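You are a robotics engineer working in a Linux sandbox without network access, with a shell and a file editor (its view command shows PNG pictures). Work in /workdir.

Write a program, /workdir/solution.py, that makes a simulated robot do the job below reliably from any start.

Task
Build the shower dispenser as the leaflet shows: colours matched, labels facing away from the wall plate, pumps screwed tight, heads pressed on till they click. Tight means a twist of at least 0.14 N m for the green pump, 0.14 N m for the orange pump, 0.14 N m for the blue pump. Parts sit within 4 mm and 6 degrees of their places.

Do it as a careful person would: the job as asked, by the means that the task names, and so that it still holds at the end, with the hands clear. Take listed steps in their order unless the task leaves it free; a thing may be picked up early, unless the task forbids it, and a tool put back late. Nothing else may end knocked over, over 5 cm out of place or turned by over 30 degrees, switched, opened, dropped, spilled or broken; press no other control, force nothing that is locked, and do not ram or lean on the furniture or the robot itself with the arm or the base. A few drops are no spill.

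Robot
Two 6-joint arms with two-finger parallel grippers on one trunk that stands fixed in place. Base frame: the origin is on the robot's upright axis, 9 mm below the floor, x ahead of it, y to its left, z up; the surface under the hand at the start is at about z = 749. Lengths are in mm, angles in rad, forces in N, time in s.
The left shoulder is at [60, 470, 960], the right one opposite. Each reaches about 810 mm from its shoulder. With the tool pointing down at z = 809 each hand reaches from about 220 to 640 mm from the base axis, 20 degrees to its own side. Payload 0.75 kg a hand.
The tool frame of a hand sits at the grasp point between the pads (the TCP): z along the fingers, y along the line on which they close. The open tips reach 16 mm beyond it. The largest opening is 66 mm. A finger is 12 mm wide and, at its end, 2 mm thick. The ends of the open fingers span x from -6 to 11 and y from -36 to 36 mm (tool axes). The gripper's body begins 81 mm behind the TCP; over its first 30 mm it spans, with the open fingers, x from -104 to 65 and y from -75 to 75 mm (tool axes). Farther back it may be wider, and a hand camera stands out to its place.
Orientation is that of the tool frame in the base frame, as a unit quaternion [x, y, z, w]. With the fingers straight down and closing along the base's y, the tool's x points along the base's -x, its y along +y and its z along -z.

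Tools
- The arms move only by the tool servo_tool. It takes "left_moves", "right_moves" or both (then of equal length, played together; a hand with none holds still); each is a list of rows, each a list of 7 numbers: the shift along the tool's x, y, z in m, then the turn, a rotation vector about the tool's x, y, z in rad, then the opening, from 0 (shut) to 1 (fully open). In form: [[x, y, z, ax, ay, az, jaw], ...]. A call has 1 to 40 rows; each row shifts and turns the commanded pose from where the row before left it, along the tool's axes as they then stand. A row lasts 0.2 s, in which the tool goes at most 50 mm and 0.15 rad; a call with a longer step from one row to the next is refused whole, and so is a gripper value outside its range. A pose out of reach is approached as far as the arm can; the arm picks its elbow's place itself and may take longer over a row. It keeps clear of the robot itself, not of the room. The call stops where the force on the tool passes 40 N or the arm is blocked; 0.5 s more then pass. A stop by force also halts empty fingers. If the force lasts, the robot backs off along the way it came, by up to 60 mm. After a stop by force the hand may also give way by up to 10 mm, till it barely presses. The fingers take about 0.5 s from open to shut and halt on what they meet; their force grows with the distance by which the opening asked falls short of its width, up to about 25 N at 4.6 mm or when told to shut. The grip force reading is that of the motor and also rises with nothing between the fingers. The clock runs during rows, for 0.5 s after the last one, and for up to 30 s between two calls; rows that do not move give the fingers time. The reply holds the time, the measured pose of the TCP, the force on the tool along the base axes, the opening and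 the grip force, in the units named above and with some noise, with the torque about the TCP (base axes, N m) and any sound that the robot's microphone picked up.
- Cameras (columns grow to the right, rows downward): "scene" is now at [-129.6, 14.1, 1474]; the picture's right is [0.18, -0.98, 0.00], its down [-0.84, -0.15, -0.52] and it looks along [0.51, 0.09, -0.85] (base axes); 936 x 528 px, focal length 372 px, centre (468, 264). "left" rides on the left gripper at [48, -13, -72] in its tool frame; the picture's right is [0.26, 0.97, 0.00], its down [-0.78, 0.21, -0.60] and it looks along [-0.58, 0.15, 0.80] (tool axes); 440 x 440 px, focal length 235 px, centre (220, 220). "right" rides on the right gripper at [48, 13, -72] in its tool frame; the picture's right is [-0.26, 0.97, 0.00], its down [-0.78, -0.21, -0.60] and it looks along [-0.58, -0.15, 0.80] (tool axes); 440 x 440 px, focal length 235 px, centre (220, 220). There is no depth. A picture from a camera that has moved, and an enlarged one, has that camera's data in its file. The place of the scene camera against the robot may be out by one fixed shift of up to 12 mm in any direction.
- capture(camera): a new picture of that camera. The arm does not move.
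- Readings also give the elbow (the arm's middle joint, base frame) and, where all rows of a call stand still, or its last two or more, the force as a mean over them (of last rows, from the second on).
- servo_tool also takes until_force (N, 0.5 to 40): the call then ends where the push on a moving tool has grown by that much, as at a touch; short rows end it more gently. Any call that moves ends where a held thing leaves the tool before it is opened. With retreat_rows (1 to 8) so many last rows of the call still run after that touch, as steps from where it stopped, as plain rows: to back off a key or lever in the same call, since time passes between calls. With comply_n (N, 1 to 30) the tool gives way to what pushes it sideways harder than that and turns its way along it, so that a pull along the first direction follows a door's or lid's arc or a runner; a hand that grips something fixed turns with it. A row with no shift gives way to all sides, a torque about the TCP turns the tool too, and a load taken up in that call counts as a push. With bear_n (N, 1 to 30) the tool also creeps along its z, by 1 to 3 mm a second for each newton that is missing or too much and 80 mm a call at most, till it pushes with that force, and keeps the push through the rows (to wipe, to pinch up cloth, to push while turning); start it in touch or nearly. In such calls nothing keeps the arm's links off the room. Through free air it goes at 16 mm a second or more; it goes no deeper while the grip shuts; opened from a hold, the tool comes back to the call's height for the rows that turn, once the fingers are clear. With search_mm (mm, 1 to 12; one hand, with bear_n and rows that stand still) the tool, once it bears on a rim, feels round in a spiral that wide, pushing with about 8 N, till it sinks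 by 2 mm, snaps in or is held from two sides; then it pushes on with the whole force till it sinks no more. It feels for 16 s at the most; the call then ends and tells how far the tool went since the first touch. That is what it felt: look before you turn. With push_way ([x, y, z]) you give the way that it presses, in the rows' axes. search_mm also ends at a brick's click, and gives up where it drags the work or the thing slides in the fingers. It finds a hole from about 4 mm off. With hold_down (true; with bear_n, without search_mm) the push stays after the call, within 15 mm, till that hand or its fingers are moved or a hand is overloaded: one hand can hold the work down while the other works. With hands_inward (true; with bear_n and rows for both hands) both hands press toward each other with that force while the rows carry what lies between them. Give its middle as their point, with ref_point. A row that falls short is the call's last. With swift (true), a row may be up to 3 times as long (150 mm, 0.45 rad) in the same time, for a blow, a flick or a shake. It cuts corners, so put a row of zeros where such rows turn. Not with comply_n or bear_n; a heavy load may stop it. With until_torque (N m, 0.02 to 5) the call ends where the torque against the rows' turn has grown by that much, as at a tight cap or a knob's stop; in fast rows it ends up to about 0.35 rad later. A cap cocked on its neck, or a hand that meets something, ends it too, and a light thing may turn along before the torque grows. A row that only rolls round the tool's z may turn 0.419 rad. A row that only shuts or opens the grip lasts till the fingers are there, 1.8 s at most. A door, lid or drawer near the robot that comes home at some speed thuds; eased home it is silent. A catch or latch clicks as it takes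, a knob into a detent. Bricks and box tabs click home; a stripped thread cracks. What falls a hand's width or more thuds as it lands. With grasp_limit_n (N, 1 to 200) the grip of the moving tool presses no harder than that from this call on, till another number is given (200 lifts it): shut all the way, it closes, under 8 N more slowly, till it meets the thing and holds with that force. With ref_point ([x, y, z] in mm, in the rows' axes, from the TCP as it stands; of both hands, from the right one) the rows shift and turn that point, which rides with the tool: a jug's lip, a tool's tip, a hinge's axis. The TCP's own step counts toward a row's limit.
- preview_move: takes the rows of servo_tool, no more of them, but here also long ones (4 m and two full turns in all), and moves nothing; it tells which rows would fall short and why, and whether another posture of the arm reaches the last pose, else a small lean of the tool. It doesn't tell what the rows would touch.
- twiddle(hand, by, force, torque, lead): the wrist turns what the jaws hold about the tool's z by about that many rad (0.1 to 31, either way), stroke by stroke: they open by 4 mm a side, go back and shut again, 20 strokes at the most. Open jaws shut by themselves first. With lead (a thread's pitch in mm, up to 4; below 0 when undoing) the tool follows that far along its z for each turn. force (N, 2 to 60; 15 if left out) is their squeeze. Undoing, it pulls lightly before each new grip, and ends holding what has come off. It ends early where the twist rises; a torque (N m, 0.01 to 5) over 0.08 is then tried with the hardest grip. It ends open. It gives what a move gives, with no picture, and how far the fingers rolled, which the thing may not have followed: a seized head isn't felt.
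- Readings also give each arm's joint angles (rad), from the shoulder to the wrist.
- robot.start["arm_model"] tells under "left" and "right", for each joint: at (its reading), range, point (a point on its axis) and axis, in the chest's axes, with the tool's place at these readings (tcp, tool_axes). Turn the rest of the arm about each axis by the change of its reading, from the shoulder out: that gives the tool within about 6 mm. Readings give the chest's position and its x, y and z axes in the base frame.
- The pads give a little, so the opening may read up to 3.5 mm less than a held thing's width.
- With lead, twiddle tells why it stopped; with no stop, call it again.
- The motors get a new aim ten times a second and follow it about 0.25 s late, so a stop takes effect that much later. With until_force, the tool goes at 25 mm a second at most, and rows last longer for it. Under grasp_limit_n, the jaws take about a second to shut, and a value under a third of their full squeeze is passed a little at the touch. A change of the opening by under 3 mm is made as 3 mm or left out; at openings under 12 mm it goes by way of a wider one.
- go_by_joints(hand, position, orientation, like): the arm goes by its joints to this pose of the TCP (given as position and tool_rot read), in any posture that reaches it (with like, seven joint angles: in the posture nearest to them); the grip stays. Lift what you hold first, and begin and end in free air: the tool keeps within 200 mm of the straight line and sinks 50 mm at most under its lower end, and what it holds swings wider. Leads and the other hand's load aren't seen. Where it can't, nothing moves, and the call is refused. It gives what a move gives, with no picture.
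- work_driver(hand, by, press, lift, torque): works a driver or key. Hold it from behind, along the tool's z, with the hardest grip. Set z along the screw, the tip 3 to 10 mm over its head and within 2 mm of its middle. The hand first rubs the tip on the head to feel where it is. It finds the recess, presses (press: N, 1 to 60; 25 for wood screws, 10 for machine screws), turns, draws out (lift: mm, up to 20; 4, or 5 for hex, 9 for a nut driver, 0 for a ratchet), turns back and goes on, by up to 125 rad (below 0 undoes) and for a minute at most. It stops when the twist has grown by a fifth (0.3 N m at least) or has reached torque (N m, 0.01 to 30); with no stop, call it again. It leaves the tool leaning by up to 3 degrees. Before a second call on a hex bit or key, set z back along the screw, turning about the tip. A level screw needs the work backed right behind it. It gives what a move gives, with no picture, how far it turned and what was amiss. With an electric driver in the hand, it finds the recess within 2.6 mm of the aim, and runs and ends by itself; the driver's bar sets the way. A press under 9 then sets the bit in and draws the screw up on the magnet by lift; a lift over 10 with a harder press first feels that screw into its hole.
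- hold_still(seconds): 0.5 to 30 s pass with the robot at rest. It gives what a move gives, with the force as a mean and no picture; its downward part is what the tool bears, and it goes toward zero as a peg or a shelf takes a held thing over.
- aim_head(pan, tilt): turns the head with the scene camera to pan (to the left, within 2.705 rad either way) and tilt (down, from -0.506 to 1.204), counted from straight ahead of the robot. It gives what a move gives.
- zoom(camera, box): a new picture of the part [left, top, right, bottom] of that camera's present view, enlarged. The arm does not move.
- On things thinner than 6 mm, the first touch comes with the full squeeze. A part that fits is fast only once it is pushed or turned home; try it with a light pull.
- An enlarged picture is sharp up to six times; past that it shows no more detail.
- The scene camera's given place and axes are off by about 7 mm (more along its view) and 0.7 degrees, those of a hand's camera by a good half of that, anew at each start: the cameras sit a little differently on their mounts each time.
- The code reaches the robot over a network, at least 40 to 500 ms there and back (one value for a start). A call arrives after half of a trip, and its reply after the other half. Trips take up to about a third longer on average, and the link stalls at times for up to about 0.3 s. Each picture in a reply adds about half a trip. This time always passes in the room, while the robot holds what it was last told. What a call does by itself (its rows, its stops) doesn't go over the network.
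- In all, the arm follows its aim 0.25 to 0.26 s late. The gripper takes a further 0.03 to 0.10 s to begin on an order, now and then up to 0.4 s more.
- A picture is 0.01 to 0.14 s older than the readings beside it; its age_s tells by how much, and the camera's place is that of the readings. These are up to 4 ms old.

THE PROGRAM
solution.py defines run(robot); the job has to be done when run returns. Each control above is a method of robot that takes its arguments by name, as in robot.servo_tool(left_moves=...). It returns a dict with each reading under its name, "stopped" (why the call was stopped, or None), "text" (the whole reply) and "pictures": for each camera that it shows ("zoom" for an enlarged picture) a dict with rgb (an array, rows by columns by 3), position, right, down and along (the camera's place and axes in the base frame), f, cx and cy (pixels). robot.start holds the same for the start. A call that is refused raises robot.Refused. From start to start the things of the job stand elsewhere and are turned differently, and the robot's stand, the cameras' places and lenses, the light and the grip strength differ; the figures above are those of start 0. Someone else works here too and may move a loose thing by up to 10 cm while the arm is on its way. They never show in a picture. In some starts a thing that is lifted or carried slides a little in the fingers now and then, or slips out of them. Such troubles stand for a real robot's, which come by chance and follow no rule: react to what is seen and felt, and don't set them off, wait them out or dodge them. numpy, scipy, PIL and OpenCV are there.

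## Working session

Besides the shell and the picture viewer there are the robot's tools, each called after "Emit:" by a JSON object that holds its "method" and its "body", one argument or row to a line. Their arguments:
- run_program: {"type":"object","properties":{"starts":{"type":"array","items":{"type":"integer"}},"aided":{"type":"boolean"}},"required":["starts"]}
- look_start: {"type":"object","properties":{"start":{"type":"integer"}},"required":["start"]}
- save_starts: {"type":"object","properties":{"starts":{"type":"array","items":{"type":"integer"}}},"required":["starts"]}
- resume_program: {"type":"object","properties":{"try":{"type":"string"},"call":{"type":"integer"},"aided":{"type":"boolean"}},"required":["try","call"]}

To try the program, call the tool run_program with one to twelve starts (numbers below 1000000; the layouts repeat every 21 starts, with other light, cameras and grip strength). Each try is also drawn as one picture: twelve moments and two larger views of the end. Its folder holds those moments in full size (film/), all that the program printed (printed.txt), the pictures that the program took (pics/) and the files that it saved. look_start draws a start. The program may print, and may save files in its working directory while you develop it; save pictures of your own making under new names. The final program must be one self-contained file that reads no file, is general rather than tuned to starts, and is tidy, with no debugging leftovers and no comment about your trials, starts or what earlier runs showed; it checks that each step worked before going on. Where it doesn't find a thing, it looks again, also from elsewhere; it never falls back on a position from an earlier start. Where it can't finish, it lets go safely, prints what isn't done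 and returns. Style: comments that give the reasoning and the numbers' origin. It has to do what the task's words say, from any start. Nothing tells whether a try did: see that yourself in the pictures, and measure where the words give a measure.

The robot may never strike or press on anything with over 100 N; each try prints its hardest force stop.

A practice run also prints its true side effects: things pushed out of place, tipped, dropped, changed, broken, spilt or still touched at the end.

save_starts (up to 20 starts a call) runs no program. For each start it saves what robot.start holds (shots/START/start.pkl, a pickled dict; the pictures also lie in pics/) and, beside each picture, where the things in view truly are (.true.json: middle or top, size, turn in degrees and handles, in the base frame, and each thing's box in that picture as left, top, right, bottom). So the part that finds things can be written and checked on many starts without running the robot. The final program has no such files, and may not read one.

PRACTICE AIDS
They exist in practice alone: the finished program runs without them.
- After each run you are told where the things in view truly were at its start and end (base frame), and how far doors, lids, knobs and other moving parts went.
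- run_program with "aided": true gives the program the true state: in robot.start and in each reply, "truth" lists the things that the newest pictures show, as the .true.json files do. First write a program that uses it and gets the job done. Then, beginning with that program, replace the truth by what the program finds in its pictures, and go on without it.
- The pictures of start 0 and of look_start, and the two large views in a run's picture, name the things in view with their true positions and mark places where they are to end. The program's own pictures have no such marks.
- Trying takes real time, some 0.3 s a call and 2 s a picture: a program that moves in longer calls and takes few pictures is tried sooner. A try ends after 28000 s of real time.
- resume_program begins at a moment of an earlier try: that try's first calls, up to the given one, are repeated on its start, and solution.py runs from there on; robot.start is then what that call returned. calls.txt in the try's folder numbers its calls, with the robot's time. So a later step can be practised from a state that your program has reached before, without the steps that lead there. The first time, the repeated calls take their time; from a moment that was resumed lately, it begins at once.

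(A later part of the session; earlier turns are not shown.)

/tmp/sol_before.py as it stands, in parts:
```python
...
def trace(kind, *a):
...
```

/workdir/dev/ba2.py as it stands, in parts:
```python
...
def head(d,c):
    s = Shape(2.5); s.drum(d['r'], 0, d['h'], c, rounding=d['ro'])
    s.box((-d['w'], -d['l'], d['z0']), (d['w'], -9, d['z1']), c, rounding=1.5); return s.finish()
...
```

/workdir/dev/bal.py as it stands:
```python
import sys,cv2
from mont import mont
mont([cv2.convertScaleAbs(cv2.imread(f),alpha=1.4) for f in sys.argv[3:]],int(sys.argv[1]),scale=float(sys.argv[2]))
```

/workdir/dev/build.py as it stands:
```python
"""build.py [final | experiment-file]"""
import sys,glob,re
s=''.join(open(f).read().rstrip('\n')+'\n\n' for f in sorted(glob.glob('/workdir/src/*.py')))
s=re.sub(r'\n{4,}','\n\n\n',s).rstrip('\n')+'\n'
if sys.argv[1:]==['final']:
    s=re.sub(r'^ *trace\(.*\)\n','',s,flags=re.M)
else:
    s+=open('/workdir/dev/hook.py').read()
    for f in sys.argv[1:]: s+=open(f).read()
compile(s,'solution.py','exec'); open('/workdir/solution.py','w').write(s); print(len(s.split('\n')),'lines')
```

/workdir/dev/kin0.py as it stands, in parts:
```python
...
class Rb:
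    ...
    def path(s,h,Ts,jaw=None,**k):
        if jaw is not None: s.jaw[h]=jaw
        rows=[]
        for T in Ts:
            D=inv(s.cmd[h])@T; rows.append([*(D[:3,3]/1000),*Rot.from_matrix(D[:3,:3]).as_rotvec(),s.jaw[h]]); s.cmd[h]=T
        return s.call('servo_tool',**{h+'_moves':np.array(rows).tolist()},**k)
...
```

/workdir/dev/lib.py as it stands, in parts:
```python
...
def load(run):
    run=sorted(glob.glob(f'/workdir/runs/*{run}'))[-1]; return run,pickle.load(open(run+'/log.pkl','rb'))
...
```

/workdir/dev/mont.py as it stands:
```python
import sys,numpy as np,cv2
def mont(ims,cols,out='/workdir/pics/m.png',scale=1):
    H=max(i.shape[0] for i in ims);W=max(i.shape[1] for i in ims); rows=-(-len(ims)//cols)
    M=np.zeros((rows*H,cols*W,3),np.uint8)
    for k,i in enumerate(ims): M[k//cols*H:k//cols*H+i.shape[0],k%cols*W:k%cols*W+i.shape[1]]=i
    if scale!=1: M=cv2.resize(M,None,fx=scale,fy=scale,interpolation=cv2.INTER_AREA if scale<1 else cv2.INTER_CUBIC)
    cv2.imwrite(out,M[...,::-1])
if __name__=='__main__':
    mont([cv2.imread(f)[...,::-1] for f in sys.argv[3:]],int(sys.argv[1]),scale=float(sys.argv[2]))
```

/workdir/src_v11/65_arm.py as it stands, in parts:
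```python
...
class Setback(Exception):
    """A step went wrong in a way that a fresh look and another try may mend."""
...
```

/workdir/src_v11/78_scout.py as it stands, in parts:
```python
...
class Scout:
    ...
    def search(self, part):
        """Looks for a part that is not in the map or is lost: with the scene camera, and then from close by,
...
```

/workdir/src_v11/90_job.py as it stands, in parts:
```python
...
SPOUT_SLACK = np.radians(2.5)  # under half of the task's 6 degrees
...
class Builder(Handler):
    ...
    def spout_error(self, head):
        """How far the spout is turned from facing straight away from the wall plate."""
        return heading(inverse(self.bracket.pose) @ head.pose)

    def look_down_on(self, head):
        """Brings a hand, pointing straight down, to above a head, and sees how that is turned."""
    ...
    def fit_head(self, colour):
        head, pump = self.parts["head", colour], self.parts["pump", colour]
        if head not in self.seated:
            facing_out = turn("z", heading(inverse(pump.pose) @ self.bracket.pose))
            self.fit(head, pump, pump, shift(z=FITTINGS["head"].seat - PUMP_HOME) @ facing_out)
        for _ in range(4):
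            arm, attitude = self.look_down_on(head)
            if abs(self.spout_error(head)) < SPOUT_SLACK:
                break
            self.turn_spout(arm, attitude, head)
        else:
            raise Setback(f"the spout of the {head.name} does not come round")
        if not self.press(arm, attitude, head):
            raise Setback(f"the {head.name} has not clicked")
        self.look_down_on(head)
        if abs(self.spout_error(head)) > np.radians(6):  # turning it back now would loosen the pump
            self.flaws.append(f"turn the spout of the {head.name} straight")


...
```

```bash
cd /workdir && sed -n 255,286p src/90_job.py
```

```text
            # reads as up to 2.5 mm of depth, and a head goes on by only 4 mm. With each miss it gets likelier
            # that the map itself is off, so the aim spirals outwards and less depth will do.
            inward = unit((arm.model.shoulder - place.pose)[:3, 3] * (1, 1, 0))
            nudge = shift(*0.7 * inward + 0.3 * hop * carry(turn("z", 2.4 * (hop - 1)), inward))
            if self.dip(arm, place, level, nudge, 3 - 0.15 * hop):
                return
        raise Setback(f"the {part.name} does not go in")

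    def inspect(self, part, arm=None):
        """Whether a part of the dispenser is seen where the map has it: at once by the hand that has put it there,
        or else from two sides out of three, since a single view can line it up with a place where it is not."""
        if arm and self.sees(arm, part):
            return True
        eyes, verdicts = [arm.camera.pose[:3, 3]] if arm else [], []
        while len(verdicts) == len(set(verdicts)):
            arm = self.view(carry(part.pose, part.shape.skin), 140 + part.shape.reach, eyes)
            eyes.append(arm.camera.pose[:3, 3])
            verdicts.append(self.sees(arm, part))
        return verdicts[-1]

    def sees(self, arm, part):
        return bool(self.look(arm, [part])[1][part] or self.look(arm, [part], part.surroundings(12))[1][part])

    def lies_on_plate(self, part):
        """Looks for a part that may lie any way up on the neck plate, or on the necks that stand 25 mm above it."""
        height, eyes = self.plate.pose[2, 3] + PLATE_TOP - self.table.pose[2, 3], []
        rests = [shift(z=height + above) @ resting(part.shape, turn("y", tilt) @ turn("z", spin)) for above in (0, 25)
                 for tilt in np.linspace(0, np.pi, 7) for spin in full_circle(int(1 + 11 * np.sin(tilt)))]
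        around_its_neck, all_along = STATION[part.material] + np.arange(-40, 41, 20), np.arange(-100, 101, 25)
        for stretch in (around_its_neck, around_its_neck, all_along):
            arm = self.view(carry(self.plate.pose @ shift(z=PLATE_TOP), grid(stretch, (-25, 25), (10, 50))), 180, eyes)
            eyes.append(arm.camera.pose[:3, 3])
```

```bash
cd /workdir && R=runs/086_start181/bal; S=runs/086_start186/bal; ls $S | sed -n 14,22p | tr '\n' ' '; python3 dev/bal.py 4 0.8 $R/724.png $R/732.png $R/735.png $R/758.png $R/767.png $R/792.png $S/078.png $S/087.png; sed -n '/^ 7[2-9] /p' runs/086_start186/trace.txt | cut -c1-160
```

```text
038.png 040.png 042.png 046.png 051.png 053.png 060.png 062.png 068.png  72   159     mv l T [437.   2. 789.] miss [-0.1 -0.2 -3.6] [ 2  5  2  1 -9 -4] F [ 20 -16 -10] op 3.2
 73   160     mv l   [435.   5. 815.] miss [ -2.7   2.2 -10.6] [  1  13   8  -3  -5 -17] F [  1  -2 -14] op 3.2
 74   160   look l br:0.92 opu:0.71 bco:0.00 bco:0.00 LOST ['bco'] in hand [-0.5  0.1  1.1 -0.2 -0.  -0.2]
 74   160  bring bracket GOAL [440.  260.  742.6] 0
 77   187     mv l   [387. 275. 843.] miss [-3.  -2.3  3.1] [ 10 -14   2  29  -1 -18] F [ 1 -2  1] op 3.2
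 78   187   look l bbo:0.84 br:0.86!17 pl:0.79 bco:0.77!25 bco:0.81 in hand [-2.2  0.4 -5.  -0.5 -0.4 -0.3]
 79   190     mv l   [385. 276. 815.] miss [ 1.2 -0.9  0.6] [ 2  2 -5  3  5  2] F [ 2 -2  3] op 3.2
```

View /workdir/pics/m.png

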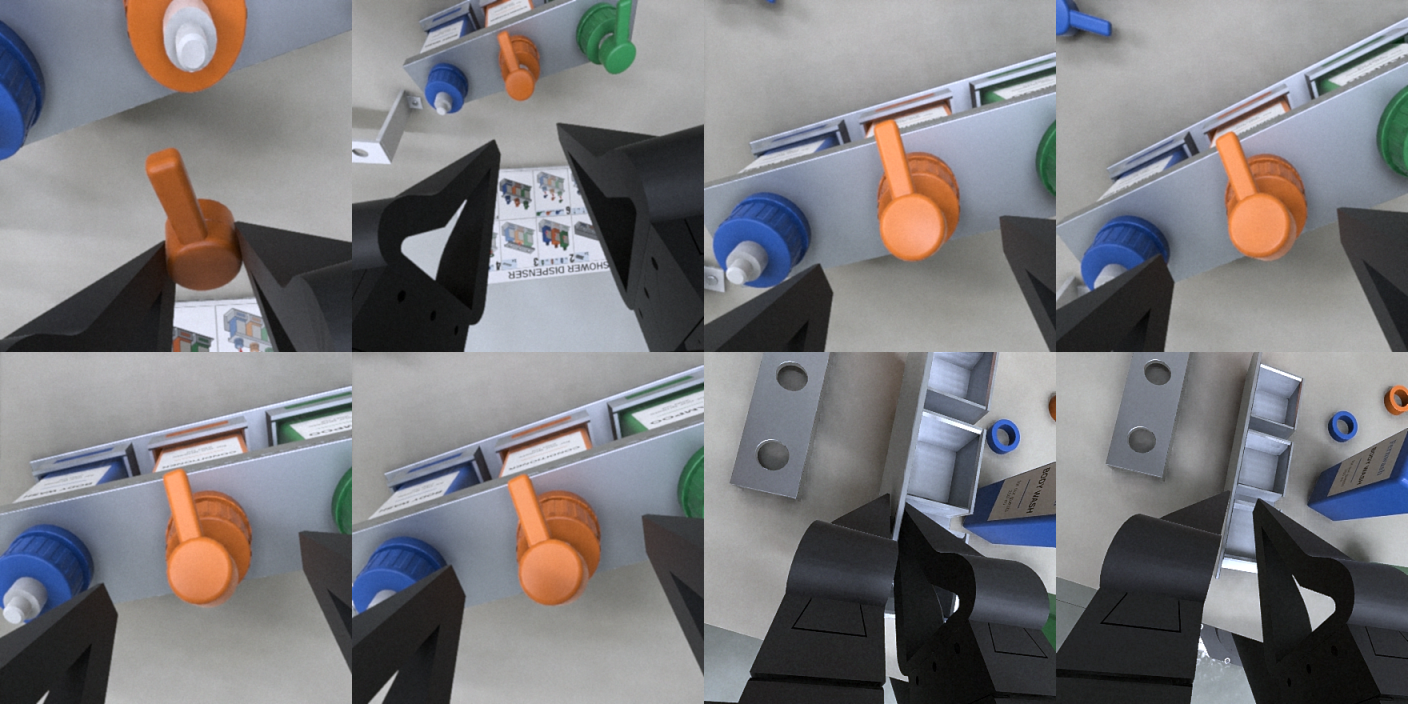

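```bash
cd /workdir && python3 - <<'E'
import glob,re,numpy as np
rows=[]
for f in sorted(glob.glob('runs/*/trace.txt')):
    if int(f[5:8])<56: continue
    L=[l for l in open(f) if re.search('SPOUT|PRESS|STAGE|RESULT .* head|DOWN|heard',l)]
    down=res=None
    for i,l in enumerate(L):
        if 'DOWN' in l: down=l.split('DOWN')[1].strip()
        if 'RESULT' in l: res=l.split('head')[1].strip()
        if 'SPOUT' in l and i+1<len(L) and 'PRESS' in L[i+1]:
            v=np.array(l.split('[')[1].split(']')[0].split(),float)
            j=i+1; push=0
            while j<len(L) and ('PRESS' in L[j] or 'heard' in L[j]):
                if 'PRESS' in L[j]: push=int(L[j].split('PRESS')[1].split()[0])
                j+=1
            rows.append((np.hypot(*v[:2]),v[2],push,'SPOUT' in L[j],f[5:-10],down,res))
rows.sort(reverse=True)
ok=[r for r in rows if r[3]]
print(len(ok),np.percentile([r[0] for r in ok],[50,90,99,100]),np.percentile([r[1] for r in ok],[0,1,10,50,90,99,100]),np.percentile([r[2] for r in ok],[0,10,50,90,100]))
for r in ok[:6]+[r for r in rows if not r[3] and '181' not in r[4]][:8]: print(np.round(r[0],1),*r[1:])
E
grep -n "^STEM_TOP\|STEM_TOP =" src/*.py; grep -n "def pump_shape" -A12 src/20_shapes.py; grep -n "^STILL\|^TOUCHED\|^MOVED\|^GRIPPED\|^SLIPPED" src/*.py; ls runs/086_start181/state_7* | tr '\n' ' '
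```

```text
143 [0.36055513 0.6647188  1.79137327 3.35410197] [31.5   34.078 34.9   35.2   35.5   36.    36.1  ] [10. 19. 19. 22. 25.]
3.4 33.7 19 True 062_start87 [-2.1  0.4  1. ] [ 0.4  0.2 -3.2 -2.1 -0.1  2.2]
1.9 35.6 19 True 056_start63 [-2.  -0.1 -1.5] [-2.4 -0.3  1.3 -0.6 -0.6 -0.5]
1.6 35.4 22 True 062_start86 [ 1.  -0.2  0.3] [ 0.2 -1.1 -2.   3.9 -2.  -4.2]
1.2 35.1 19 True 062_start86 [ 1.  -0.9 -0.1] [ 1.  -1.6  0.6  1.3 -0.2  0.2]
1.2 31.5 10 True 062_start84 [ 0.8 -0.2  1.5] [ 0.3  1.4  1.9 -3.2 -0.1 -0.2]
0.9 35.3 19 True 061_start67 [-0.3  0.3  0.9] [-0.7 -1.   0.3  1.4  0.1 -0.7]
1.5 36.4 31 False 062_start86 [ 1.  -0.2  0.3] [ 0.2 -1.1 -2.   3.9 -2.  -4.2]
1.5 36.2 19 False 062_start84 [ 0.8 -0.2  1.5] [ 0.3  1.4  1.9 -3.2 -0.1 -0.2]
src/20_shapes.py:15:TUBE_END, CAP_TOP, NUT_TOP, STEM_TOP = -112.0, 19.3, 30.0, 39.0  # from the lower rim of a pump's cap
190:def pump_shape(colour):
191-    s = Shape(3)
192-    s.drum(17.2, 0, CAP_TOP, colour, rounding=1)
193-    s.drum(7, CAP_TOP, NUT_TOP, WHITE)
194-    s.drum(3.95, NUT_TOP, STEM_TOP, WHITE, rounding=0.7, rims=(False, True))
195-    s.drum(6.85, -18, 0, WHITE, rims=(False, False))
196-    s.drum(2.2, TUBE_END, -31, WHITE, rounding=1, rims=(False, False))
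197-    return s.finish()
198-
199-
200-def head_shape(colour):
201-    s = Shape(2.5)
202-    s.drum(10.9, 0, HEAD_TOP, colour, rounding=1.5)
src/60_sight.py:11:STILL = np.array([0.15, 0.15, 0.03, 3e-4, 3e-4, 0.001])
src/60_sight.py:12:TOUCHED = np.array([2.5, 2.5, 0.1, 0.002, 0.002, 0.05])
src/60_sight.py:13:MOVED = np.array([10, 10, 0.3, 0.005, 0.005, 0.2])
src/60_sight.py:14:GRIPPED = np.array([1.5, 0.3, 1.5, 0.004, 0.05, 0.015])
src/60_sight.py:15:SLIPPED = np.array([5, 1.5, 7, 0.02, 0.25, 0.1])
runs/086_start181/state_706.pkl runs/086_start181/state_748.pkl runs/086_start181/state_782.pkl 
```

```bash
cd /workdir && python3 - <<'E'
import sys; sys.path.insert(0,'dev'); from sub import sub
sub('src/90_job.py','''            arm, attitude = self.look_down_on(head)
            if abs(self.spout_error(head)) < SPOUT_SLACK:
''','''            arm, attitude = self.look_down_on(head)
            if np.linalg.norm(head.local[:2, 3]) > 2.5:  # several times its play, so it has to be put on anew
                self.seated.discard(head)
                raise Setback(f"the stem is not in the socket of the {head.name}")
            if abs(self.spout_error(head)) < SPOUT_SLACK:
''')
E
dev/r.sh 086_start181/state_748 17 19
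```

```text
2876 lines
```

Emit:
{"method": "resume_program", "body": {
  "try": "086_start181",
  "call": 748
}}

```text
start 181: the program ran to its end; ended at 1490 s after 100 calls; force stops 1, the hardest at 40 N; side effects: none; picture: runs/087_start181/film.png
truly, at the start (base frame, mm): dispenser bracket middle [552.0, -339.0, 767.0], turned -96.0 degrees; shampoo bottle middle [597.0, -40.0, 804.0], turned 37.0 degrees; green collar middle [481.0, -92.0, 736.0], turned -70.0 degrees; conditioner bottle middle [371.0, 232.0, 804.0], turned 115.0 degrees; orange collar middle [614.0, 55.0, 736.0], turned -22.0 degrees; body wash bottle middle [699.0, 185.0, 804.0], turned -17.0 degrees; blue collar middle [522.0, 362.0, 736.0], turned 71.0 degrees; neck plate middle [388.0, -39.0, 740.0], turned -95.0 degrees; green pump middle [303.0, -410.0, 743.0], turned -66.0 degrees; green pump head middle [265.0, -400.0, 741.0], turned -152.0 degrees; orange pump middle [383.0, -256.0, 744.0], turned -68.0 degrees; orange pump head middle [651.0, -455.0, 741.0], turned -126.0 degrees; blue pump middle [280.0, -309.0, 743.0], turned 19.0 degrees; blue pump head middle [278.0, -246.0, 741.0], turned 157.0 degrees
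truly, at the end (base frame, mm): dispenser bracket middle [368.0, -144.0, 767.0], turned -76.0 degrees; shampoo bottle middle [349.0, -71.0, 808.0], turned -76.0 degrees; green collar middle [348.0, -72.0, 859.0], turned -147.0 degrees; conditioner bottle middle [366.0, -143.0, 808.0], turned -76.0 degrees; orange collar middle [367.0, -144.0, 859.0], turned -39.0 degrees; body wash bottle middle [384.0, -217.0, 808.0], turned -77.0 degrees; blue collar middle [385.0, -217.0, 859.0], turned -142.0 degrees; neck plate middle [367.0, -144.0, 847.0], turned -76.0 degrees; green pump middle [349.0, -71.0, 829.0], turned 172.0 degrees; green pump head middle [337.0, -74.0, 904.0], turned -74.0 degrees; orange pump middle [366.0, -143.0, 829.0], turned -178.0 degrees; orange pump head middle [355.0, -147.0, 905.0], turned -74.0 degrees; blue pump middle [384.0, -217.0, 829.0], turned 163.0 degrees; blue pump head middle [373.0, -220.0, 905.0], turned -75.0 degrees; dispenser leaflet middle [803.0, -125.0, 865.0], turned -94.0 degrees
Trying to press the orange head on: the stem is not in the socket of the orange head
```

```bash
cd /workdir && grep -v "  mv . [ ]\|look" runs/087_start181/trace.txt | grep -v " mv . T" | head -60 | cut -c1-150; sed -n '/^ 7[4-7] /p' runs/086_start186/trace.txt | cut -c1-160; python3 - <<'E'
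import pickle,numpy as np
L=pickle.load(open('runs/086_start186/log.pkl','rb'))['log']
for i in range(76,86):
    r=L[i][2]
    if 'left_joint angles' in r: print(i+1,r['left_joint angles'],r['left_wrist_torque'],r['left_ft_force'],r['left_elbow'])
E
```

```text
751  1354   SPOUT orange head -0.3 [ 3.1  2.9 29.6]
751  1354 SETBACK the stem is not in the socket of the orange head ['fit_head']
751  1354 STAGE setback cpu 3 mem ['136', '118']
758  1361  plan orange head right w 22 at [ 374.8 -142.5  915.5] tilt 12 q [ 0.9  0.3  1.7 -0.2  1.1  0.8] cost 0.5
760  1371  plan orange head right w 22 at [ 371.5 -142.7  916.3] tilt 13 q [ 0.9  0.3  1.7 -0.2  1.   0.8] cost 0.3
766  1380  gripped orange head 20.8 of 22 force 29.8
768  1381  bring orange head GOAL [ 377.  -140.6  901.6] -75
782  1402   FEED orange head [ 0.6 -0.2 -3.9] 0.5 depth 3.9 0 elbow 1.23
782  1402   DOWN [ 0.6 -0.2  0.1]
785  1406   RESULT orange head [ 0.2 -0.2 -0.5  0.2 -0.2  0.5]
788  1409   SPOUT orange head 1.1 [-0.1  0.4 35.1]
793  1418   PRESS 4 [ 0.1  0.2 -0.5] [6.9, 6.4, 11.8]
794  1418   PRESS 7 [-0.4  0.  -0.6] [0.2, 0.0, 9.5]
795  1420   PRESS 10 [-0.4  0.  -0.6] [1.8, 0.5, 11.6]
796  1421   PRESS 13 [-0.3  0.2 -1.2] [5.4, 6.4, 16.0]
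797  1422   PRESS 16 [-0.2  0.1 -2.1] [5.7, 4.9, 20.7]
798  1423    < servo_tool None ['heard: snap']
798  1423   PRESS 19 [-0.5 -0.3 -5.7] [0.0, -1.3, 17.8]
803  1427   SPOUT orange head 1.3 [ 0.3  0.2 30.1]
803  1427 STAGE press the orange head on cpu 17 mem ['255', '150']
803  1427  plan blue head right w 22 at [ 283.6 -260.   751.8] tilt 0 q [0.8 0.4 2.3 0.  0.5 2.7] cost 1.2
805  1434  plan blue head right w 22 at [ 283.7 -259.8  751.8] tilt 0 q [0.8 0.4 2.3 0.  0.5 2.7] cost 0.8
811  1442  gripped blue head 20.8 of 22 force 30.1
813  1443  bring blue head GOAL [ 396.4 -215.9  902.1] -75
824  1461   FEED blue head [ 0.3  0.3 -3.4] 0.8 depth 3.4 0 elbow 1.67
824  1461   DOWN [0.3 0.3 0.6]
827  1465   RESULT blue head [ 0.1 -0.8  1.4  0.7 -0.1  0.1]
830  1467   SPOUT blue head 0.4 [-0.2  0.5 35.4]
836  1476   PRESS 4 [-0.3 -0.1 -0.6] [-7.1, -5.3, 3.5]
837  1477   PRESS 7 [-0.2 -0.2 -0.6] [-8.6, -6.6, 6.1]
838  1478   PRESS 10 [-0.  -0.1 -0.6] [0.3, 0.5, 11.3]
839  1480   PRESS 13 [-0.1 -0.2 -1.2] [-0.8, -1.3, 11.5]
840  1481   PRESS 16 [-0.2 -0.1 -1.5] [-0.9, -0.1, 14.3]
841  1482   PRESS 19 [-0.   0.1 -2.2] [1.4, 1.0, 18.2]
842  1483   PRESS 22 [-0.1 -0.4 -2.7] [3.9, 3.0, 23.6]
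843  1484    < servo_tool None ['heard: snap']
843  1484   PRESS 25 [-0.9 -0.9 -6.6] [2.9, 2.0, 22.6]
848  1488   SPOUT blue head 0.5 [-0.3  0.4 30.2]
848  1488 STAGE press the blue head on cpu 25 mem ['255', '155']
 74   160   look l br:0.92 opu:0.71 bco:0.00 bco:0.00 LOST ['bco'] in hand [-0.5  0.1  1.1 -0.2 -0.  -0.2]
 74   160  bring bracket GOAL [440.  260.  742.6] 0
 77   187     mv l   [387. 275. 843.] miss [-3.  -2.3  3.1] [ 10 -14   2  29  -1 -18] F [ 1 -2  1] op 3.2
77 [0.766, 0.171, 0.0, 2.388, -1.527, 0.449, -1.007] [0.06, 0.26, 0.12] [0.8, -1.6, 0.7] [138.8, 394.0, 1246.1]
79 [0.768, 0.262, 0.0, 2.403, -1.738, 0.454, -0.773] [-0.16, 0.51, -0.06] [1.7, -2.2, 2.7] [157.0, 376.0, 1234.0]
80 [0.766, 0.276, 0.0, 2.409, -1.791, 0.461, -0.714] [0.07, 0.2, 0.14] [-1.3, -2.5, 8.2] [160.0, 372.8, 1232.1]
81 [0.763, 0.278, 0.0, 2.409, -1.812, 0.457, -0.7] [0.33, -0.27, 0.4] [-4.1, 1.0, 13.6] [161.0, 373.9, 1232.0]
82 [0.763, 0.278, 0.0, 2.407, -1.794, 0.457, -0.719] [-0.09, 0.0, -0.18] [0.6, 3.3, 13.8] [161.0, 373.9, 1232.0]
83 [0.761, 0.278, 0.0, 2.409, -1.812, 0.456, -0.702] [0.33, -0.47, 0.41] [-2.2, -0.8, 22.4] [161.0, 373.9, 1232.0]
84 [0.763, 0.316, 0.0, 2.41, -1.899, 0.469, -0.604] [0.12, -0.15, -0.04] [1.1, 4.3, 30.0] [167.9, 367.0, 1226.9]
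85 [0.766, 0.332, 0.0, 2.414, -1.887, 0.463, -0.609] [-0.01, -0.07, -0.07] [1.0, -0.1, -1.6] [171.0, 362.8, 1224.1]
86 [0.836, 0.037, 0.0, 2.454, -1.367, 0.496, -1.133] [-0.2, 0.16, -0.31] [7.6, -6.7, -5.9] [107.0, 418.0, 1258.0]
```

```bash
cd /workdir && python3 dev/build.py && rm -rf src_v11 && cp -r src src_v11 && rm -rf runs/085*/{bal,pics,film} runs/086*/{pics,film}
```

```text
2871 lines
```

Emit:
{"method": "run_program", "body": {
  "starts": [190,191,192,193,194,195,196,197,198,199]
}}

```text
start 190: the program ran to its end; ended at 1648 s after 985 calls; force stops 0; side effects: none; picture: runs/088_start190/film.png
truly, at the start (base frame, mm): dispenser bracket middle [586.0, -101.0, 782.0], turned 116.0 degrees; shampoo bottle middle [567.0, 359.0, 820.0], turned -20.0 degrees; green collar middle [632.0, 240.0, 752.0], turned -168.0 degrees; conditioner bottle middle [548.0, 80.0, 820.0], turned 163.0 degrees; orange collar middle [400.0, 301.0, 752.0], turned -175.0 degrees; body wash bottle middle [451.0, 124.0, 820.0], turned -92.0 degrees; blue collar middle [309.0, 330.0, 752.0], turned 23.0 degrees; neck plate middle [304.0, 81.0, 755.0], turned -86.0 degrees; green pump middle [375.0, -308.0, 759.0], turned 152.0 degrees; green pump head middle [465.0, -212.0, 756.0], turned -39.0 degrees; orange pump middle [365.0, -185.0, 759.0], turned -89.0 degrees; orange pump head middle [455.0, -275.0, 756.0], turned 73.0 degrees; blue pump middle [330.0, -367.0, 759.0], turned 133.0 degrees; blue pump head middle [406.0, -26.0, 756.0], turned 151.0 degrees; dispenser leaflet middle [789.0, -147.0, 880.0], turned -88.0 degrees
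truly, at the end (base frame, mm): dispenser bracket middle [411.0, 122.0, 782.0], turned 44.0 degrees; shampoo bottle middle [358.0, 68.0, 824.0], turned 43.0 degrees; green collar middle [359.0, 68.0, 875.0], turned 153.0 degrees; conditioner bottle middle [412.0, 120.0, 824.0], turned 45.0 degrees; orange collar middle [412.0, 120.0, 875.0], turned -88.0 degrees; body wash bottle middle [466.0, 174.0, 824.0], turned 43.0 degrees; blue collar middle [465.0, 173.0, 875.0], turned -118.0 degrees; neck plate middle [412.0, 120.0, 862.0], turned -135.0 degrees; green pump middle [358.0, 68.0, 844.0], turned -33.0 degrees; green pump head middle [366.0, 59.0, 920.0], turned 43.0 degrees; orange pump middle [412.0, 120.0, 844.0], turned 67.0 degrees; orange pump head middle [420.0, 112.0, 920.0], turned 45.0 degrees; blue pump middle [466.0, 174.0, 844.0], turned 74.0 degrees; blue pump head middle [474.0, 166.0, 920.0], turned 44.0 degrees
Trying to put the blue pump in: the blue pump has slipped
Trying to put the blue pump in: the blue pump has moved
Trying to put the blue pump in: the blue pump has moved
The dispenser is built.

start 191: the program ran to its end; ended at 1747 s after 954 calls; force stops 0; side effects: none; picture: runs/088_start191/film.png
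truly, at the start (base frame, mm): dispenser bracket middle [583.0, 32.0, 770.0], turned -101.0 degrees; shampoo bottle middle [419.0, 307.0, 807.0], turned -10.0 degrees; green collar middle [247.0, 452.0, 739.0], turned 160.0 degrees; conditioner bottle middle [541.0, 396.0, 807.0], turned 35.0 degrees; orange collar middle [322.0, 119.0, 739.0], turned 164.0 degrees; body wash bottle middle [585.0, 225.0, 807.0], turned 30.0 degrees; blue collar middle [481.0, 104.0, 739.0], turned -23.0 degrees; neck plate middle [449.0, -84.0, 743.0], turned -108.0 degrees; green pump middle [395.0, -123.0, 754.0], turned 79.0 degrees; green pump head middle [424.0, 230.0, 744.0], turned 155.0 degrees; orange pump middle [398.0, -247.0, 747.0], turned 16.0 degrees; orange pump head middle [604.0, -178.0, 744.0], turned -12.0 degrees; blue pump middle [592.0, -312.0, 747.0], turned 97.0 degrees; blue pump head middle [402.0, -356.0, 744.0], turned 12.0 degrees; dispenser leaflet middle [786.0, 33.0, 867.0], turned -87.0 degrees
truly, at the end (base frame, mm): dispenser bracket middle [303.0, 109.0, 770.0], turned 92.0 degrees; shampoo bottle middle [308.0, 33.0, 811.0], turned 92.0 degrees; green collar middle [308.0, 34.0, 862.0], turned -53.0 degrees; conditioner bottle middle [305.0, 109.0, 811.0], turned 92.0 degrees; orange collar middle [306.0, 109.0, 862.0], turned -155.0 degrees; body wash bottle middle [303.0, 184.0, 811.0], turned 92.0 degrees; blue collar middle [303.0, 184.0, 862.0], turned -131.0 degrees; neck plate middle [305.0, 109.0, 850.0], turned -88.0 degrees; green pump middle [308.0, 33.0, 832.0], turned 167.0 degrees; green pump head middle [319.0, 34.0, 907.0], turned 92.0 degrees; orange pump middle [305.0, 109.0, 832.0], turned -119.0 degrees; orange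 pump head middle [317.0, 110.0, 907.0], turned 94.0 degrees; blue pump middle [303.0, 184.0, 832.0], turned -125.0 degrees; blue pump head middle [314.0, 184.0, 907.0], turned 90.0 degrees
Trying to put the green bottle in: the green bottle has slipped
Trying to press the green head on: the green head does not sit right
The dispenser is built.

start 192: the program ran to its end; ended at 1645 s after 894 calls; force stops 0; side effects: none; picture: runs/088_start192/film.png
truly, at the start (base frame, mm): dispenser bracket middle [416.0, 90.0, 770.0], turned -82.0 degrees; shampoo bottle middle [302.0, 292.0, 808.0], turned -64.0 degrees; green collar middle [220.0, 137.0, 740.0], turned 170.0 degrees; conditioner bottle middle [327.0, 478.0, 808.0], turned 151.0 degrees; orange collar middle [211.0, 297.0, 740.0], turned -116.0 degrees; body wash bottle middle [562.0, 160.0, 808.0], turned 51.0 degrees; blue collar middle [489.0, 380.0, 740.0], turned 140.0 degrees; neck plate middle [298.0, -2.0, 743.0], turned -104.0 degrees; green pump middle [463.0, -453.0, 747.0], turned 178.0 degrees; green pump head middle [375.0, -193.0, 744.0], turned -145.0 degrees; orange pump middle [242.0, -93.0, 747.0], turned 77.0 degrees; orange pump head middle [627.0, -61.0, 744.0], turned 90.0 degrees; blue pump middle [290.0, -104.0, 756.0], turned -151.0 degrees; blue pump head middle [400.0, -306.0, 744.0], turned -169.0 degrees
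truly, at the end (base frame, mm): dispenser bracket middle [368.0, 126.0, 770.0], turned 61.0 degrees; shampoo bottle middle [333.0, 58.0, 812.0], turned 60.0 degrees; green collar middle [333.0, 58.0, 863.0], turned 170.0 degrees; conditioner bottle middle [370.0, 123.0, 812.0], turned 61.0 degrees; orange collar middle [370.0, 123.0, 863.0], turned -41.0 degrees; body wash bottle middle [407.0, 189.0, 812.0], turned 60.0 degrees; blue collar middle [406.0, 189.0, 863.0], turned 65.0 degrees; neck plate middle [370.0, 123.0, 850.0], turned 61.0 degrees; green pump middle [333.0, 58.0, 832.0], turned -46.0 degrees; green pump head middle [344.0, 53.0, 908.0], turned 63.0 degrees; orange pump middle [370.0, 123.0, 832.0], turned 84.0 degrees; orange pump head middle [381.0, 118.0, 908.0], turned 62.0 degrees; blue pump middle [407.0, 189.0, 832.0], turned 83.0 degrees; blue pump head middle [417.0, 184.0, 908.0], turned 62.0 degrees
Trying to put the green collar on: the fingers missed the green collar
The dispenser is built.

start 193: the program ran to its end; ended at 1265 s after 794 calls; force stops 0; side effects: none; picture: runs/088_start193/film.png
truly, at the start (base frame, mm): dispenser bracket middle [475.0, -60.0, 777.0], turned 1.0 degrees; shampoo bottle middle [317.0, 155.0, 814.0], turned -155.0 degrees; green collar middle [505.0, -179.0, 746.0], turned -7.0 degrees; conditioner bottle middle [406.0, 153.0, 814.0], turned 103.0 degrees; orange collar middle [566.0, 38.0, 746.0], turned -86.0 degrees; body wash bottle middle [372.0, 57.0, 814.0], turned -108.0 degrees; blue collar middle [493.0, 267.0, 746.0], turned 118.0 degrees; neck plate middle [367.0, -225.0, 750.0], turned -129.0 degrees; green pump middle [411.0, -592.0, 753.0],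 turned -169.0 degrees; green pump head middle [323.0, -520.0, 751.0], turned 158.0 degrees; orange pump middle [511.0, -194.0, 755.0], turned -27.0 degrees; orange pump head middle [565.0, -404.0, 751.0], turned 65.0 degrees; blue pump middle [320.0, -536.0, 763.0], turned -69.0 degrees; blue pump head middle [501.0, -245.0, 751.0], turned 112.0 degrees; dispenser leaflet middle [736.0, -159.0, 874.0], turned -88.0 degrees
truly, at the end (base frame, mm): dispenser bracket middle [312.0, -139.0, 777.0], turned 90.0 degrees; shampoo bottle middle [314.0, -214.0, 818.0], turned 89.0 degrees; green collar middle [314.0, -214.0, 869.0], turned -125.0 degrees; conditioner bottle middle [314.0, -139.0, 818.0], turned 89.0 degrees; orange collar middle [314.0, -138.0, 869.0], turned -113.0 degrees; body wash bottle middle [314.0, -64.0, 818.0], turned 89.0 degrees; blue collar middle [314.0, -64.0, 869.0], turned -50.0 degrees; neck plate middle [314.0, -139.0, 857.0], turned -90.0 degrees; green pump middle [314.0, -214.0, 839.0], turned -44.0 degrees; green pump head middle [325.0, -214.0, 914.0], turned 92.0 degrees; orange pump middle [314.0, -139.0, 839.0], turned 169.0 degrees; orange pump head middle [326.0, -139.0, 914.0], turned 90.0 degrees; blue pump middle [314.0, -64.0, 839.0], turned -140.0 degrees; blue pump head middle [326.0, -64.0, 914.0], turned 91.0 degrees
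Trying to stand the bracket within reach: the plate has moved
The dispenser is built.

start 194: the program ran to its end; ended at 1295 s after 753 calls; force stops 0; side effects: none; picture: runs/088_start194/film.png
truly, at the start (base frame, mm): dispenser bracket middle [400.0, 127.0, 771.0], turned 148.0 degrees; shampoo bottle middle [582.0, 125.0, 808.0], turned 141.0 degrees; green collar middle [598.0, 265.0, 740.0], turned -168.0 degrees; conditioner bottle middle [569.0, 468.0, 808.0], turned -14.0 degrees; orange collar middle [309.0, 450.0, 740.0], turned -38.0 degrees; body wash bottle middle [387.0, 565.0, 808.0], turned -153.0 degrees; blue collar middle [388.0, 306.0, 740.0], turned 55.0 degrees; neck plate middle [420.0, -124.0, 744.0], turned 10.0 degrees; green pump middle [538.0, -438.0, 747.0], turned 157.0 degrees; green pump head middle [417.0, -381.0, 745.0], turned 25.0 degrees; orange pump middle [383.0, -166.0, 754.0], turned -112.0 degrees; orange pump head middle [360.0, -16.0, 745.0], turned 97.0 degrees; blue pump middle [483.0, -402.0, 748.0], turned 126.0 degrees; blue pump head middle [554.0, -336.0, 745.0], turned 120.0 degrees
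truly, at the end (base frame, mm): dispenser bracket middle [380.0, 179.0, 771.0], turned 145.0 degrees; shampoo bottle middle [442.0, 138.0, 812.0], turned 144.0 degrees; green collar middle [442.0, 139.0, 863.0], turned 161.0 degrees; conditioner bottle middle [381.0, 181.0, 812.0], turned 144.0 degrees; orange collar middle [380.0, 182.0, 863.0], turned -143.0 degrees; body wash bottle middle [319.0, 224.0, 812.0], turned 144.0 degrees; blue collar middle [319.0, 224.0, 863.0], turned 38.0 degrees; neck plate middle [381.0, 182.0, 851.0], turned -35.0 degrees; green pump middle [442.0, 138.0, 833.0], turned -126.0 degrees; green pump head middle [449.0, 148.0, 908.0], turned 146.0 degrees; orange pump middle [381.0, 181.0, 833.0], turned 42.0 degrees; orange pump head middle [387.0, 191.0, 908.0], turned 146.0 degrees; blue pump middle [319.0, 224.0, 833.0], turned -110.0 degrees; blue pump head middle [326.0, 233.0, 908.0], turned 144.0 degrees
The dispenser is built.

start 195: the program ran to its end; ended at 1528 s after 884 calls; force stops 0; side effects: none; picture: runs/088_start195/film.png
truly, at the start (base frame, mm): dispenser bracket middle [381.0, -89.0, 770.0], turned 84.0 degrees; shampoo bottle middle [568.0, 443.0, 807.0], turned 81.0 degrees; green collar middle [345.0, 302.0, 739.0], turned -141.0 degrees; conditioner bottle middle [249.0, 367.0, 807.0], turned -113.0 degrees; orange collar middle [520.0, 199.0, 739.0], turned 139.0 degrees; body wash bottle middle [488.0, 102.0, 807.0], turned 176.0 degrees; blue collar middle [476.0, -25.0, 739.0], turned 174.0 degrees; neck plate middle [241.0, 123.0, 743.0], turned 85.0 degrees; green pump middle [293.0, -125.0, 747.0], turned 137.0 degrees; green pump head middle [334.0, -275.0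, 744.0], turned 13.0 degrees; orange pump middle [408.0, -414.0, 747.0], turned -47.0 degrees; orange pump head middle [356.0, -412.0, 744.0], turned 91.0 degrees; blue pump middle [582.0, -289.0, 747.0], turned 157.0 degrees; blue pump head middle [332.0, 117.0, 744.0], turned 95.0 degrees
truly, at the end (base frame, mm): dispenser bracket middle [464.0, 356.0, 770.0], turned -33.0 degrees; shampoo bottle middle [400.0, 396.0, 811.0], turned -33.0 degrees; green collar middle [401.0, 395.0, 862.0], turned -87.0 degrees; conditioner bottle middle [463.0, 355.0, 811.0], turned -33.0 degrees; orange collar middle [464.0, 354.0, 862.0], turned -178.0 degrees; body wash bottle middle [527.0, 314.0, 811.0], turned -33.0 degrees; blue collar middle [527.0, 314.0, 862.0], turned -132.0 degrees; neck plate middle [464.0, 354.0, 850.0], turned 147.0 degrees; green pump middle [400.0, 396.0, 832.0], turned -89.0 degrees; green pump head middle [394.0, 386.0, 907.0], turned -33.0 degrees; orange pump middle [463.0, 355.0, 832.0], turned -177.0 degrees; orange pump head middle [457.0, 346.0, 907.0], turned -35.0 degrees; blue pump middle [527.0, 314.0, 832.0], turned -132.0 degrees; blue pump head middle [520.0, 304.0, 908.0], turned -32.0 degrees
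The dispenser is built.

start 196: the program ran to its end; ended at 1391 s after 845 calls; force stops 0; side effects: none; picture: runs/088_start196/film.png
truly, at the start (base frame, mm): dispenser bracket middle [450.0, -45.0, 774.0], turned -89.0 degrees; shampoo bottle middle [508.0, 161.0, 812.0], turned -53.0 degrees; green collar middle [423.0, 128.0, 744.0], turned -14.0 degrees; conditioner bottle middle [483.0, 272.0, 812.0], turned 104.0 degrees; orange collar middle [612.0, 338.0, 744.0], turned 8.0 degrees; body wash bottle middle [584.0, -87.0, 812.0], turned -90.0 degrees; blue collar middle [354.0, 245.0, 744.0], turned 107.0 degrees; neck plate middle [308.0, 49.0, 747.0], turned 91.0 degrees; green pump middle [578.0, -371.0, 752.0], turned -133.0 degrees; green pump head middle [366.0, -341.0, 748.0], turned 45.0 degrees; orange pump middle [304.0, -384.0, 752.0], turned 1.0 degrees; orange pump head middle [260.0, -148.0, 748.0], turned 162.0 degrees; blue pump middle [266.0, -69.0, 751.0], turned -147.0 degrees; blue pump head middle [581.0, -198.0, 748.0], turned 14.0 degrees
truly, at the end (base frame, mm): dispenser bracket middle [374.0, -174.0, 774.0], turned 45.0 degrees; shampoo bottle middle [322.0, -228.0, 816.0], turned 44.0 degrees; green collar middle [322.0, -227.0, 867.0], turned 78.0 degrees; conditioner bottle middle [375.0, -174.0, 816.0], turned 44.0 degrees; orange collar middle [376.0, -174.0, 867.0], turned -3.0 degrees; body wash bottle middle [429.0, -121.0, 816.0], turned 45.0 degrees; blue collar middle [429.0, -122.0, 867.0], turned -172.0 degrees; neck plate middle [376.0, -174.0, 854.0], turned 44.0 degrees; green pump middle [322.0, -228.0, 836.0], turned 52.0 degrees; green pump head middle [330.0, -236.0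, 913.0], turned 45.0 degrees; orange pump middle [375.0, -174.0, 836.0], turned 117.0 degrees; orange pump head middle [383.0, -183.0, 912.0], turned 44.0 degrees; blue pump middle [429.0, -121.0, 837.0], turned 121.0 degrees; blue pump head middle [437.0, -129.0, 912.0], turned 46.0 degrees
Trying to put the blue collar on: the blue collar has turned too far in the fingers
Trying to put the green pump in: the green pump has slipped
The dispenser is built.

start 197: the program ran to its end; ended at 1415 s after 806 calls; force stops 0; side effects: none; picture: runs/088_start197/film.png
truly, at the start (base frame, mm): dispenser bracket middle [553.0, -83.0, 773.0], turned 104.0 degrees; shampoo bottle middle [593.0, 234.0, 810.0], turned -6.0 degrees; green collar middle [412.0, 137.0, 742.0], turned -20.0 degrees; conditioner bottle middle [341.0, 225.0, 810.0], turned -8.0 degrees; orange collar middle [418.0, 335.0, 742.0], turned -57.0 degrees; body wash bottle middle [558.0, 89.0, 810.0], turned -165.0 degrees; blue collar middle [645.0, 385.0, 742.0], turned -7.0 degrees; neck plate middle [333.0, -12.0, 746.0], turned 113.0 degrees; green pump middle [221.0, -445.0, 749.0], turned 4.0 degrees; green pump head middle [532.0, -278.0, 747.0], turned -99.0 degrees; orange pump middle [323.0, -258.0, 749.0], turned -125.0 degrees; orange pump head middle [390.0, -544.0, 747.0], turned -32.0 degrees; blue pump middle [385.0, -378.0, 750.0], turned -175.0 degrees
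truly, at the end (base frame, mm): dispenser bracket middle [360.0, -100.0, 773.0], turned 119.0 degrees; shampoo bottle middle [397.0, -165.0, 814.0], turned 118.0 degrees; green collar middle [398.0, -164.0, 865.0], turned -146.0 degrees; conditioner bottle middle [362.0, -98.0, 814.0], turned 119.0 degrees; orange collar middle [362.0, -99.0, 865.0], turned 37.0 degrees; body wash bottle middle [326.0, -34.0, 814.0], turned 118.0 degrees; blue collar middle [325.0, -33.0, 865.0], turned -57.0 degrees; neck plate middle [361.0, -98.0, 853.0], turned 119.0 degrees; green pump middle [397.0, -165.0, 835.0], turned -102.0 degrees; green pump head middle [407.0, -159.0, 910.0], turned 121.0 degrees; orange pump middle [362.0, -98.0, 835.0], turned 130.0 degrees; orange pump head middle [372.0, -93.0, 910.0], turned 119.0 degrees; blue pump middle [326.0, -34.0, 835.0], turned -97.0 degrees; blue pump head middle [336.0, -28.0, 910.0], turned 119.0 degrees
Trying to stand the bracket within reach: the plate has moved
Trying to put the green pump in: the fingers missed the green pump
Trying to put the green pump in: the fingers missed the green pump
The dispenser is built.

start 198: the program ran to its end; ended at 1416 s after 776 calls; force stops 0; side effects: none; picture: runs/088_start198/film.png
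truly, at the start (base frame, mm): dispenser bracket middle [505.0, -20.0, 777.0], turned 180.0 degrees; shampoo bottle middle [561.0, 394.0, 814.0], turned 97.0 degrees; green collar middle [388.0, 54.0, 746.0], turned -160.0 degrees; conditioner bottle middle [333.0, 324.0, 814.0], turned 124.0 degrees; orange collar middle [606.0, 145.0, 746.0], turned -30.0 degrees; body wash bottle middle [519.0, 181.0, 814.0], turned -1.0 degrees; blue collar middle [556.0, 247.0, 746.0], turned 4.0 degrees; neck plate middle [287.0, 123.0, 750.0], turned 95.0 degrees; green pump middle [454.0, -568.0, 754.0], turned 29.0 degrees; green pump head middle [441.0, -213.0, 751.0], turned -25.0 degrees; orange pump middle [280.0, -170.0, 754.0], turned -156.0 degrees; orange pump head middle [311.0, -512.0, 751.0], turned -38.0 degrees; blue pump middle [304.0, -394.0, 754.0], turned 177.0 degrees; blue pump head middle [424.0, -418.0, 751.0], turned -16.0 degrees
truly, at the end (base frame, mm): dispenser bracket middle [362.0, -159.0, 777.0], turned 74.0 degrees; shampoo bottle middle [344.0, -231.0, 818.0], turned 73.0 degrees; green collar middle [344.0, -232.0, 869.0], turned -38.0 degrees; conditioner bottle middle [364.0, -160.0, 818.0], turned 74.0 degrees; orange collar middle [364.0, -159.0, 869.0], turned -80.0 degrees; body wash bottle middle [384.0, -87.0, 818.0], turned 74.0 degrees; blue collar middle [384.0, -87.0, 869.0], turned 35.0 degrees; neck plate middle [364.0, -159.0, 857.0], turned 75.0 degrees; green pump middle [344.0, -231.0, 839.0], turned 158.0 degrees; green pump head middle [356.0, -235.0, 915.0], turned 74.0 degrees; orange pump middle [364.0, -160.0, 839.0], turned 175.0 degrees; orange pump head middle [375.0, -163.0, 915.0], turned 74.0 degrees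; blue pump middle [384.0, -87.0, 839.0], turned -150.0 degrees; blue pump head middle [395.0, -91.0, 915.0], turned 74.0 degrees
Trying to put the neck plate on: the fingers missed the plate
The dispenser is built.

start 199: the program ran to its end; ended at 1504 s after 778 calls; force stops 0; side effects: none; picture: runs/088_start199/film.png
truly, at the start (base frame, mm): dispenser bracket middle [521.0, -9.0, 773.0], turned 95.0 degrees; shampoo bottle middle [400.0, 151.0, 810.0], turned -11.0 degrees; green collar middle [317.0, 305.0, 742.0], turned 167.0 degrees; conditioner bottle middle [349.0, 54.0, 810.0], turned 67.0 degrees; orange collar middle [574.0, 252.0, 742.0], turned -3.0 degrees; body wash bottle middle [428.0, -76.0, 810.0], turned 161.0 degrees; blue collar middle [445.0, 238.0, 742.0], turned 145.0 degrees; neck plate middle [328.0, -253.0, 746.0], turned -172.0 degrees; green pump middle [386.0, -411.0, 749.0], turned 162.0 degrees; green pump head middle [295.0, -367.0, 747.0], turned 145.0 degrees; orange pump middle [306.0, -542.0, 750.0], turned -81.0 degrees; orange pump head middle [422.0, -595.0, 747.0], turned -94.0 degrees; blue pump middle [590.0, -264.0, 749.0], turned 127.0 degrees; blue pump head middle [562.0, -404.0, 747.0], turned -174.0 degrees; dispenser leaflet middle [765.0, -98.0, 870.0], turned -87.0 degrees
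truly, at the end (base frame, mm): dispenser bracket middle [298.0, -147.0, 773.0], turned 89.0 degrees; shampoo bottle middle [297.0, -221.0, 814.0], turned 89.0 degrees; green collar middle [297.0, -220.0, 865.0], turned 15.0 degrees; conditioner bottle middle [299.0, -147.0, 814.0], turned 89.0 degrees; orange collar middle [299.0, -146.0, 865.0], turned -6.0 degrees; body wash bottle middle [301.0, -72.0, 814.0], turned 88.0 degrees; blue collar middle [302.0, -72.0, 865.0], turned -53.0 degrees; neck plate middle [299.0, -147.0, 853.0], turned -92.0 degrees; green pump middle [297.0, -221.0, 835.0], turned -95.0 degrees; green pump head middle [309.0, -222.0, 911.0], turned 88.0 degrees; orange pump middle [299.0, -147.0, 835.0], turned 121.0 degrees; orange pump head middle [310.0, -147.0, 910.0], turned 89.0 degrees; blue pump middle [301.0, -72.0, 835.0], turned 22.0 degrees; blue pump head middle [313.0, -72.0, 910.0], turned 90.0 degrees
Trying to put the blue bottle in: the blue bottle has slipped
The dispenser is built.
```

```bash
cd /workdir && rm -rf runs/086*/{bal,log.pkl} runs/088*/{pics,film}
```

```text
(no output)
```

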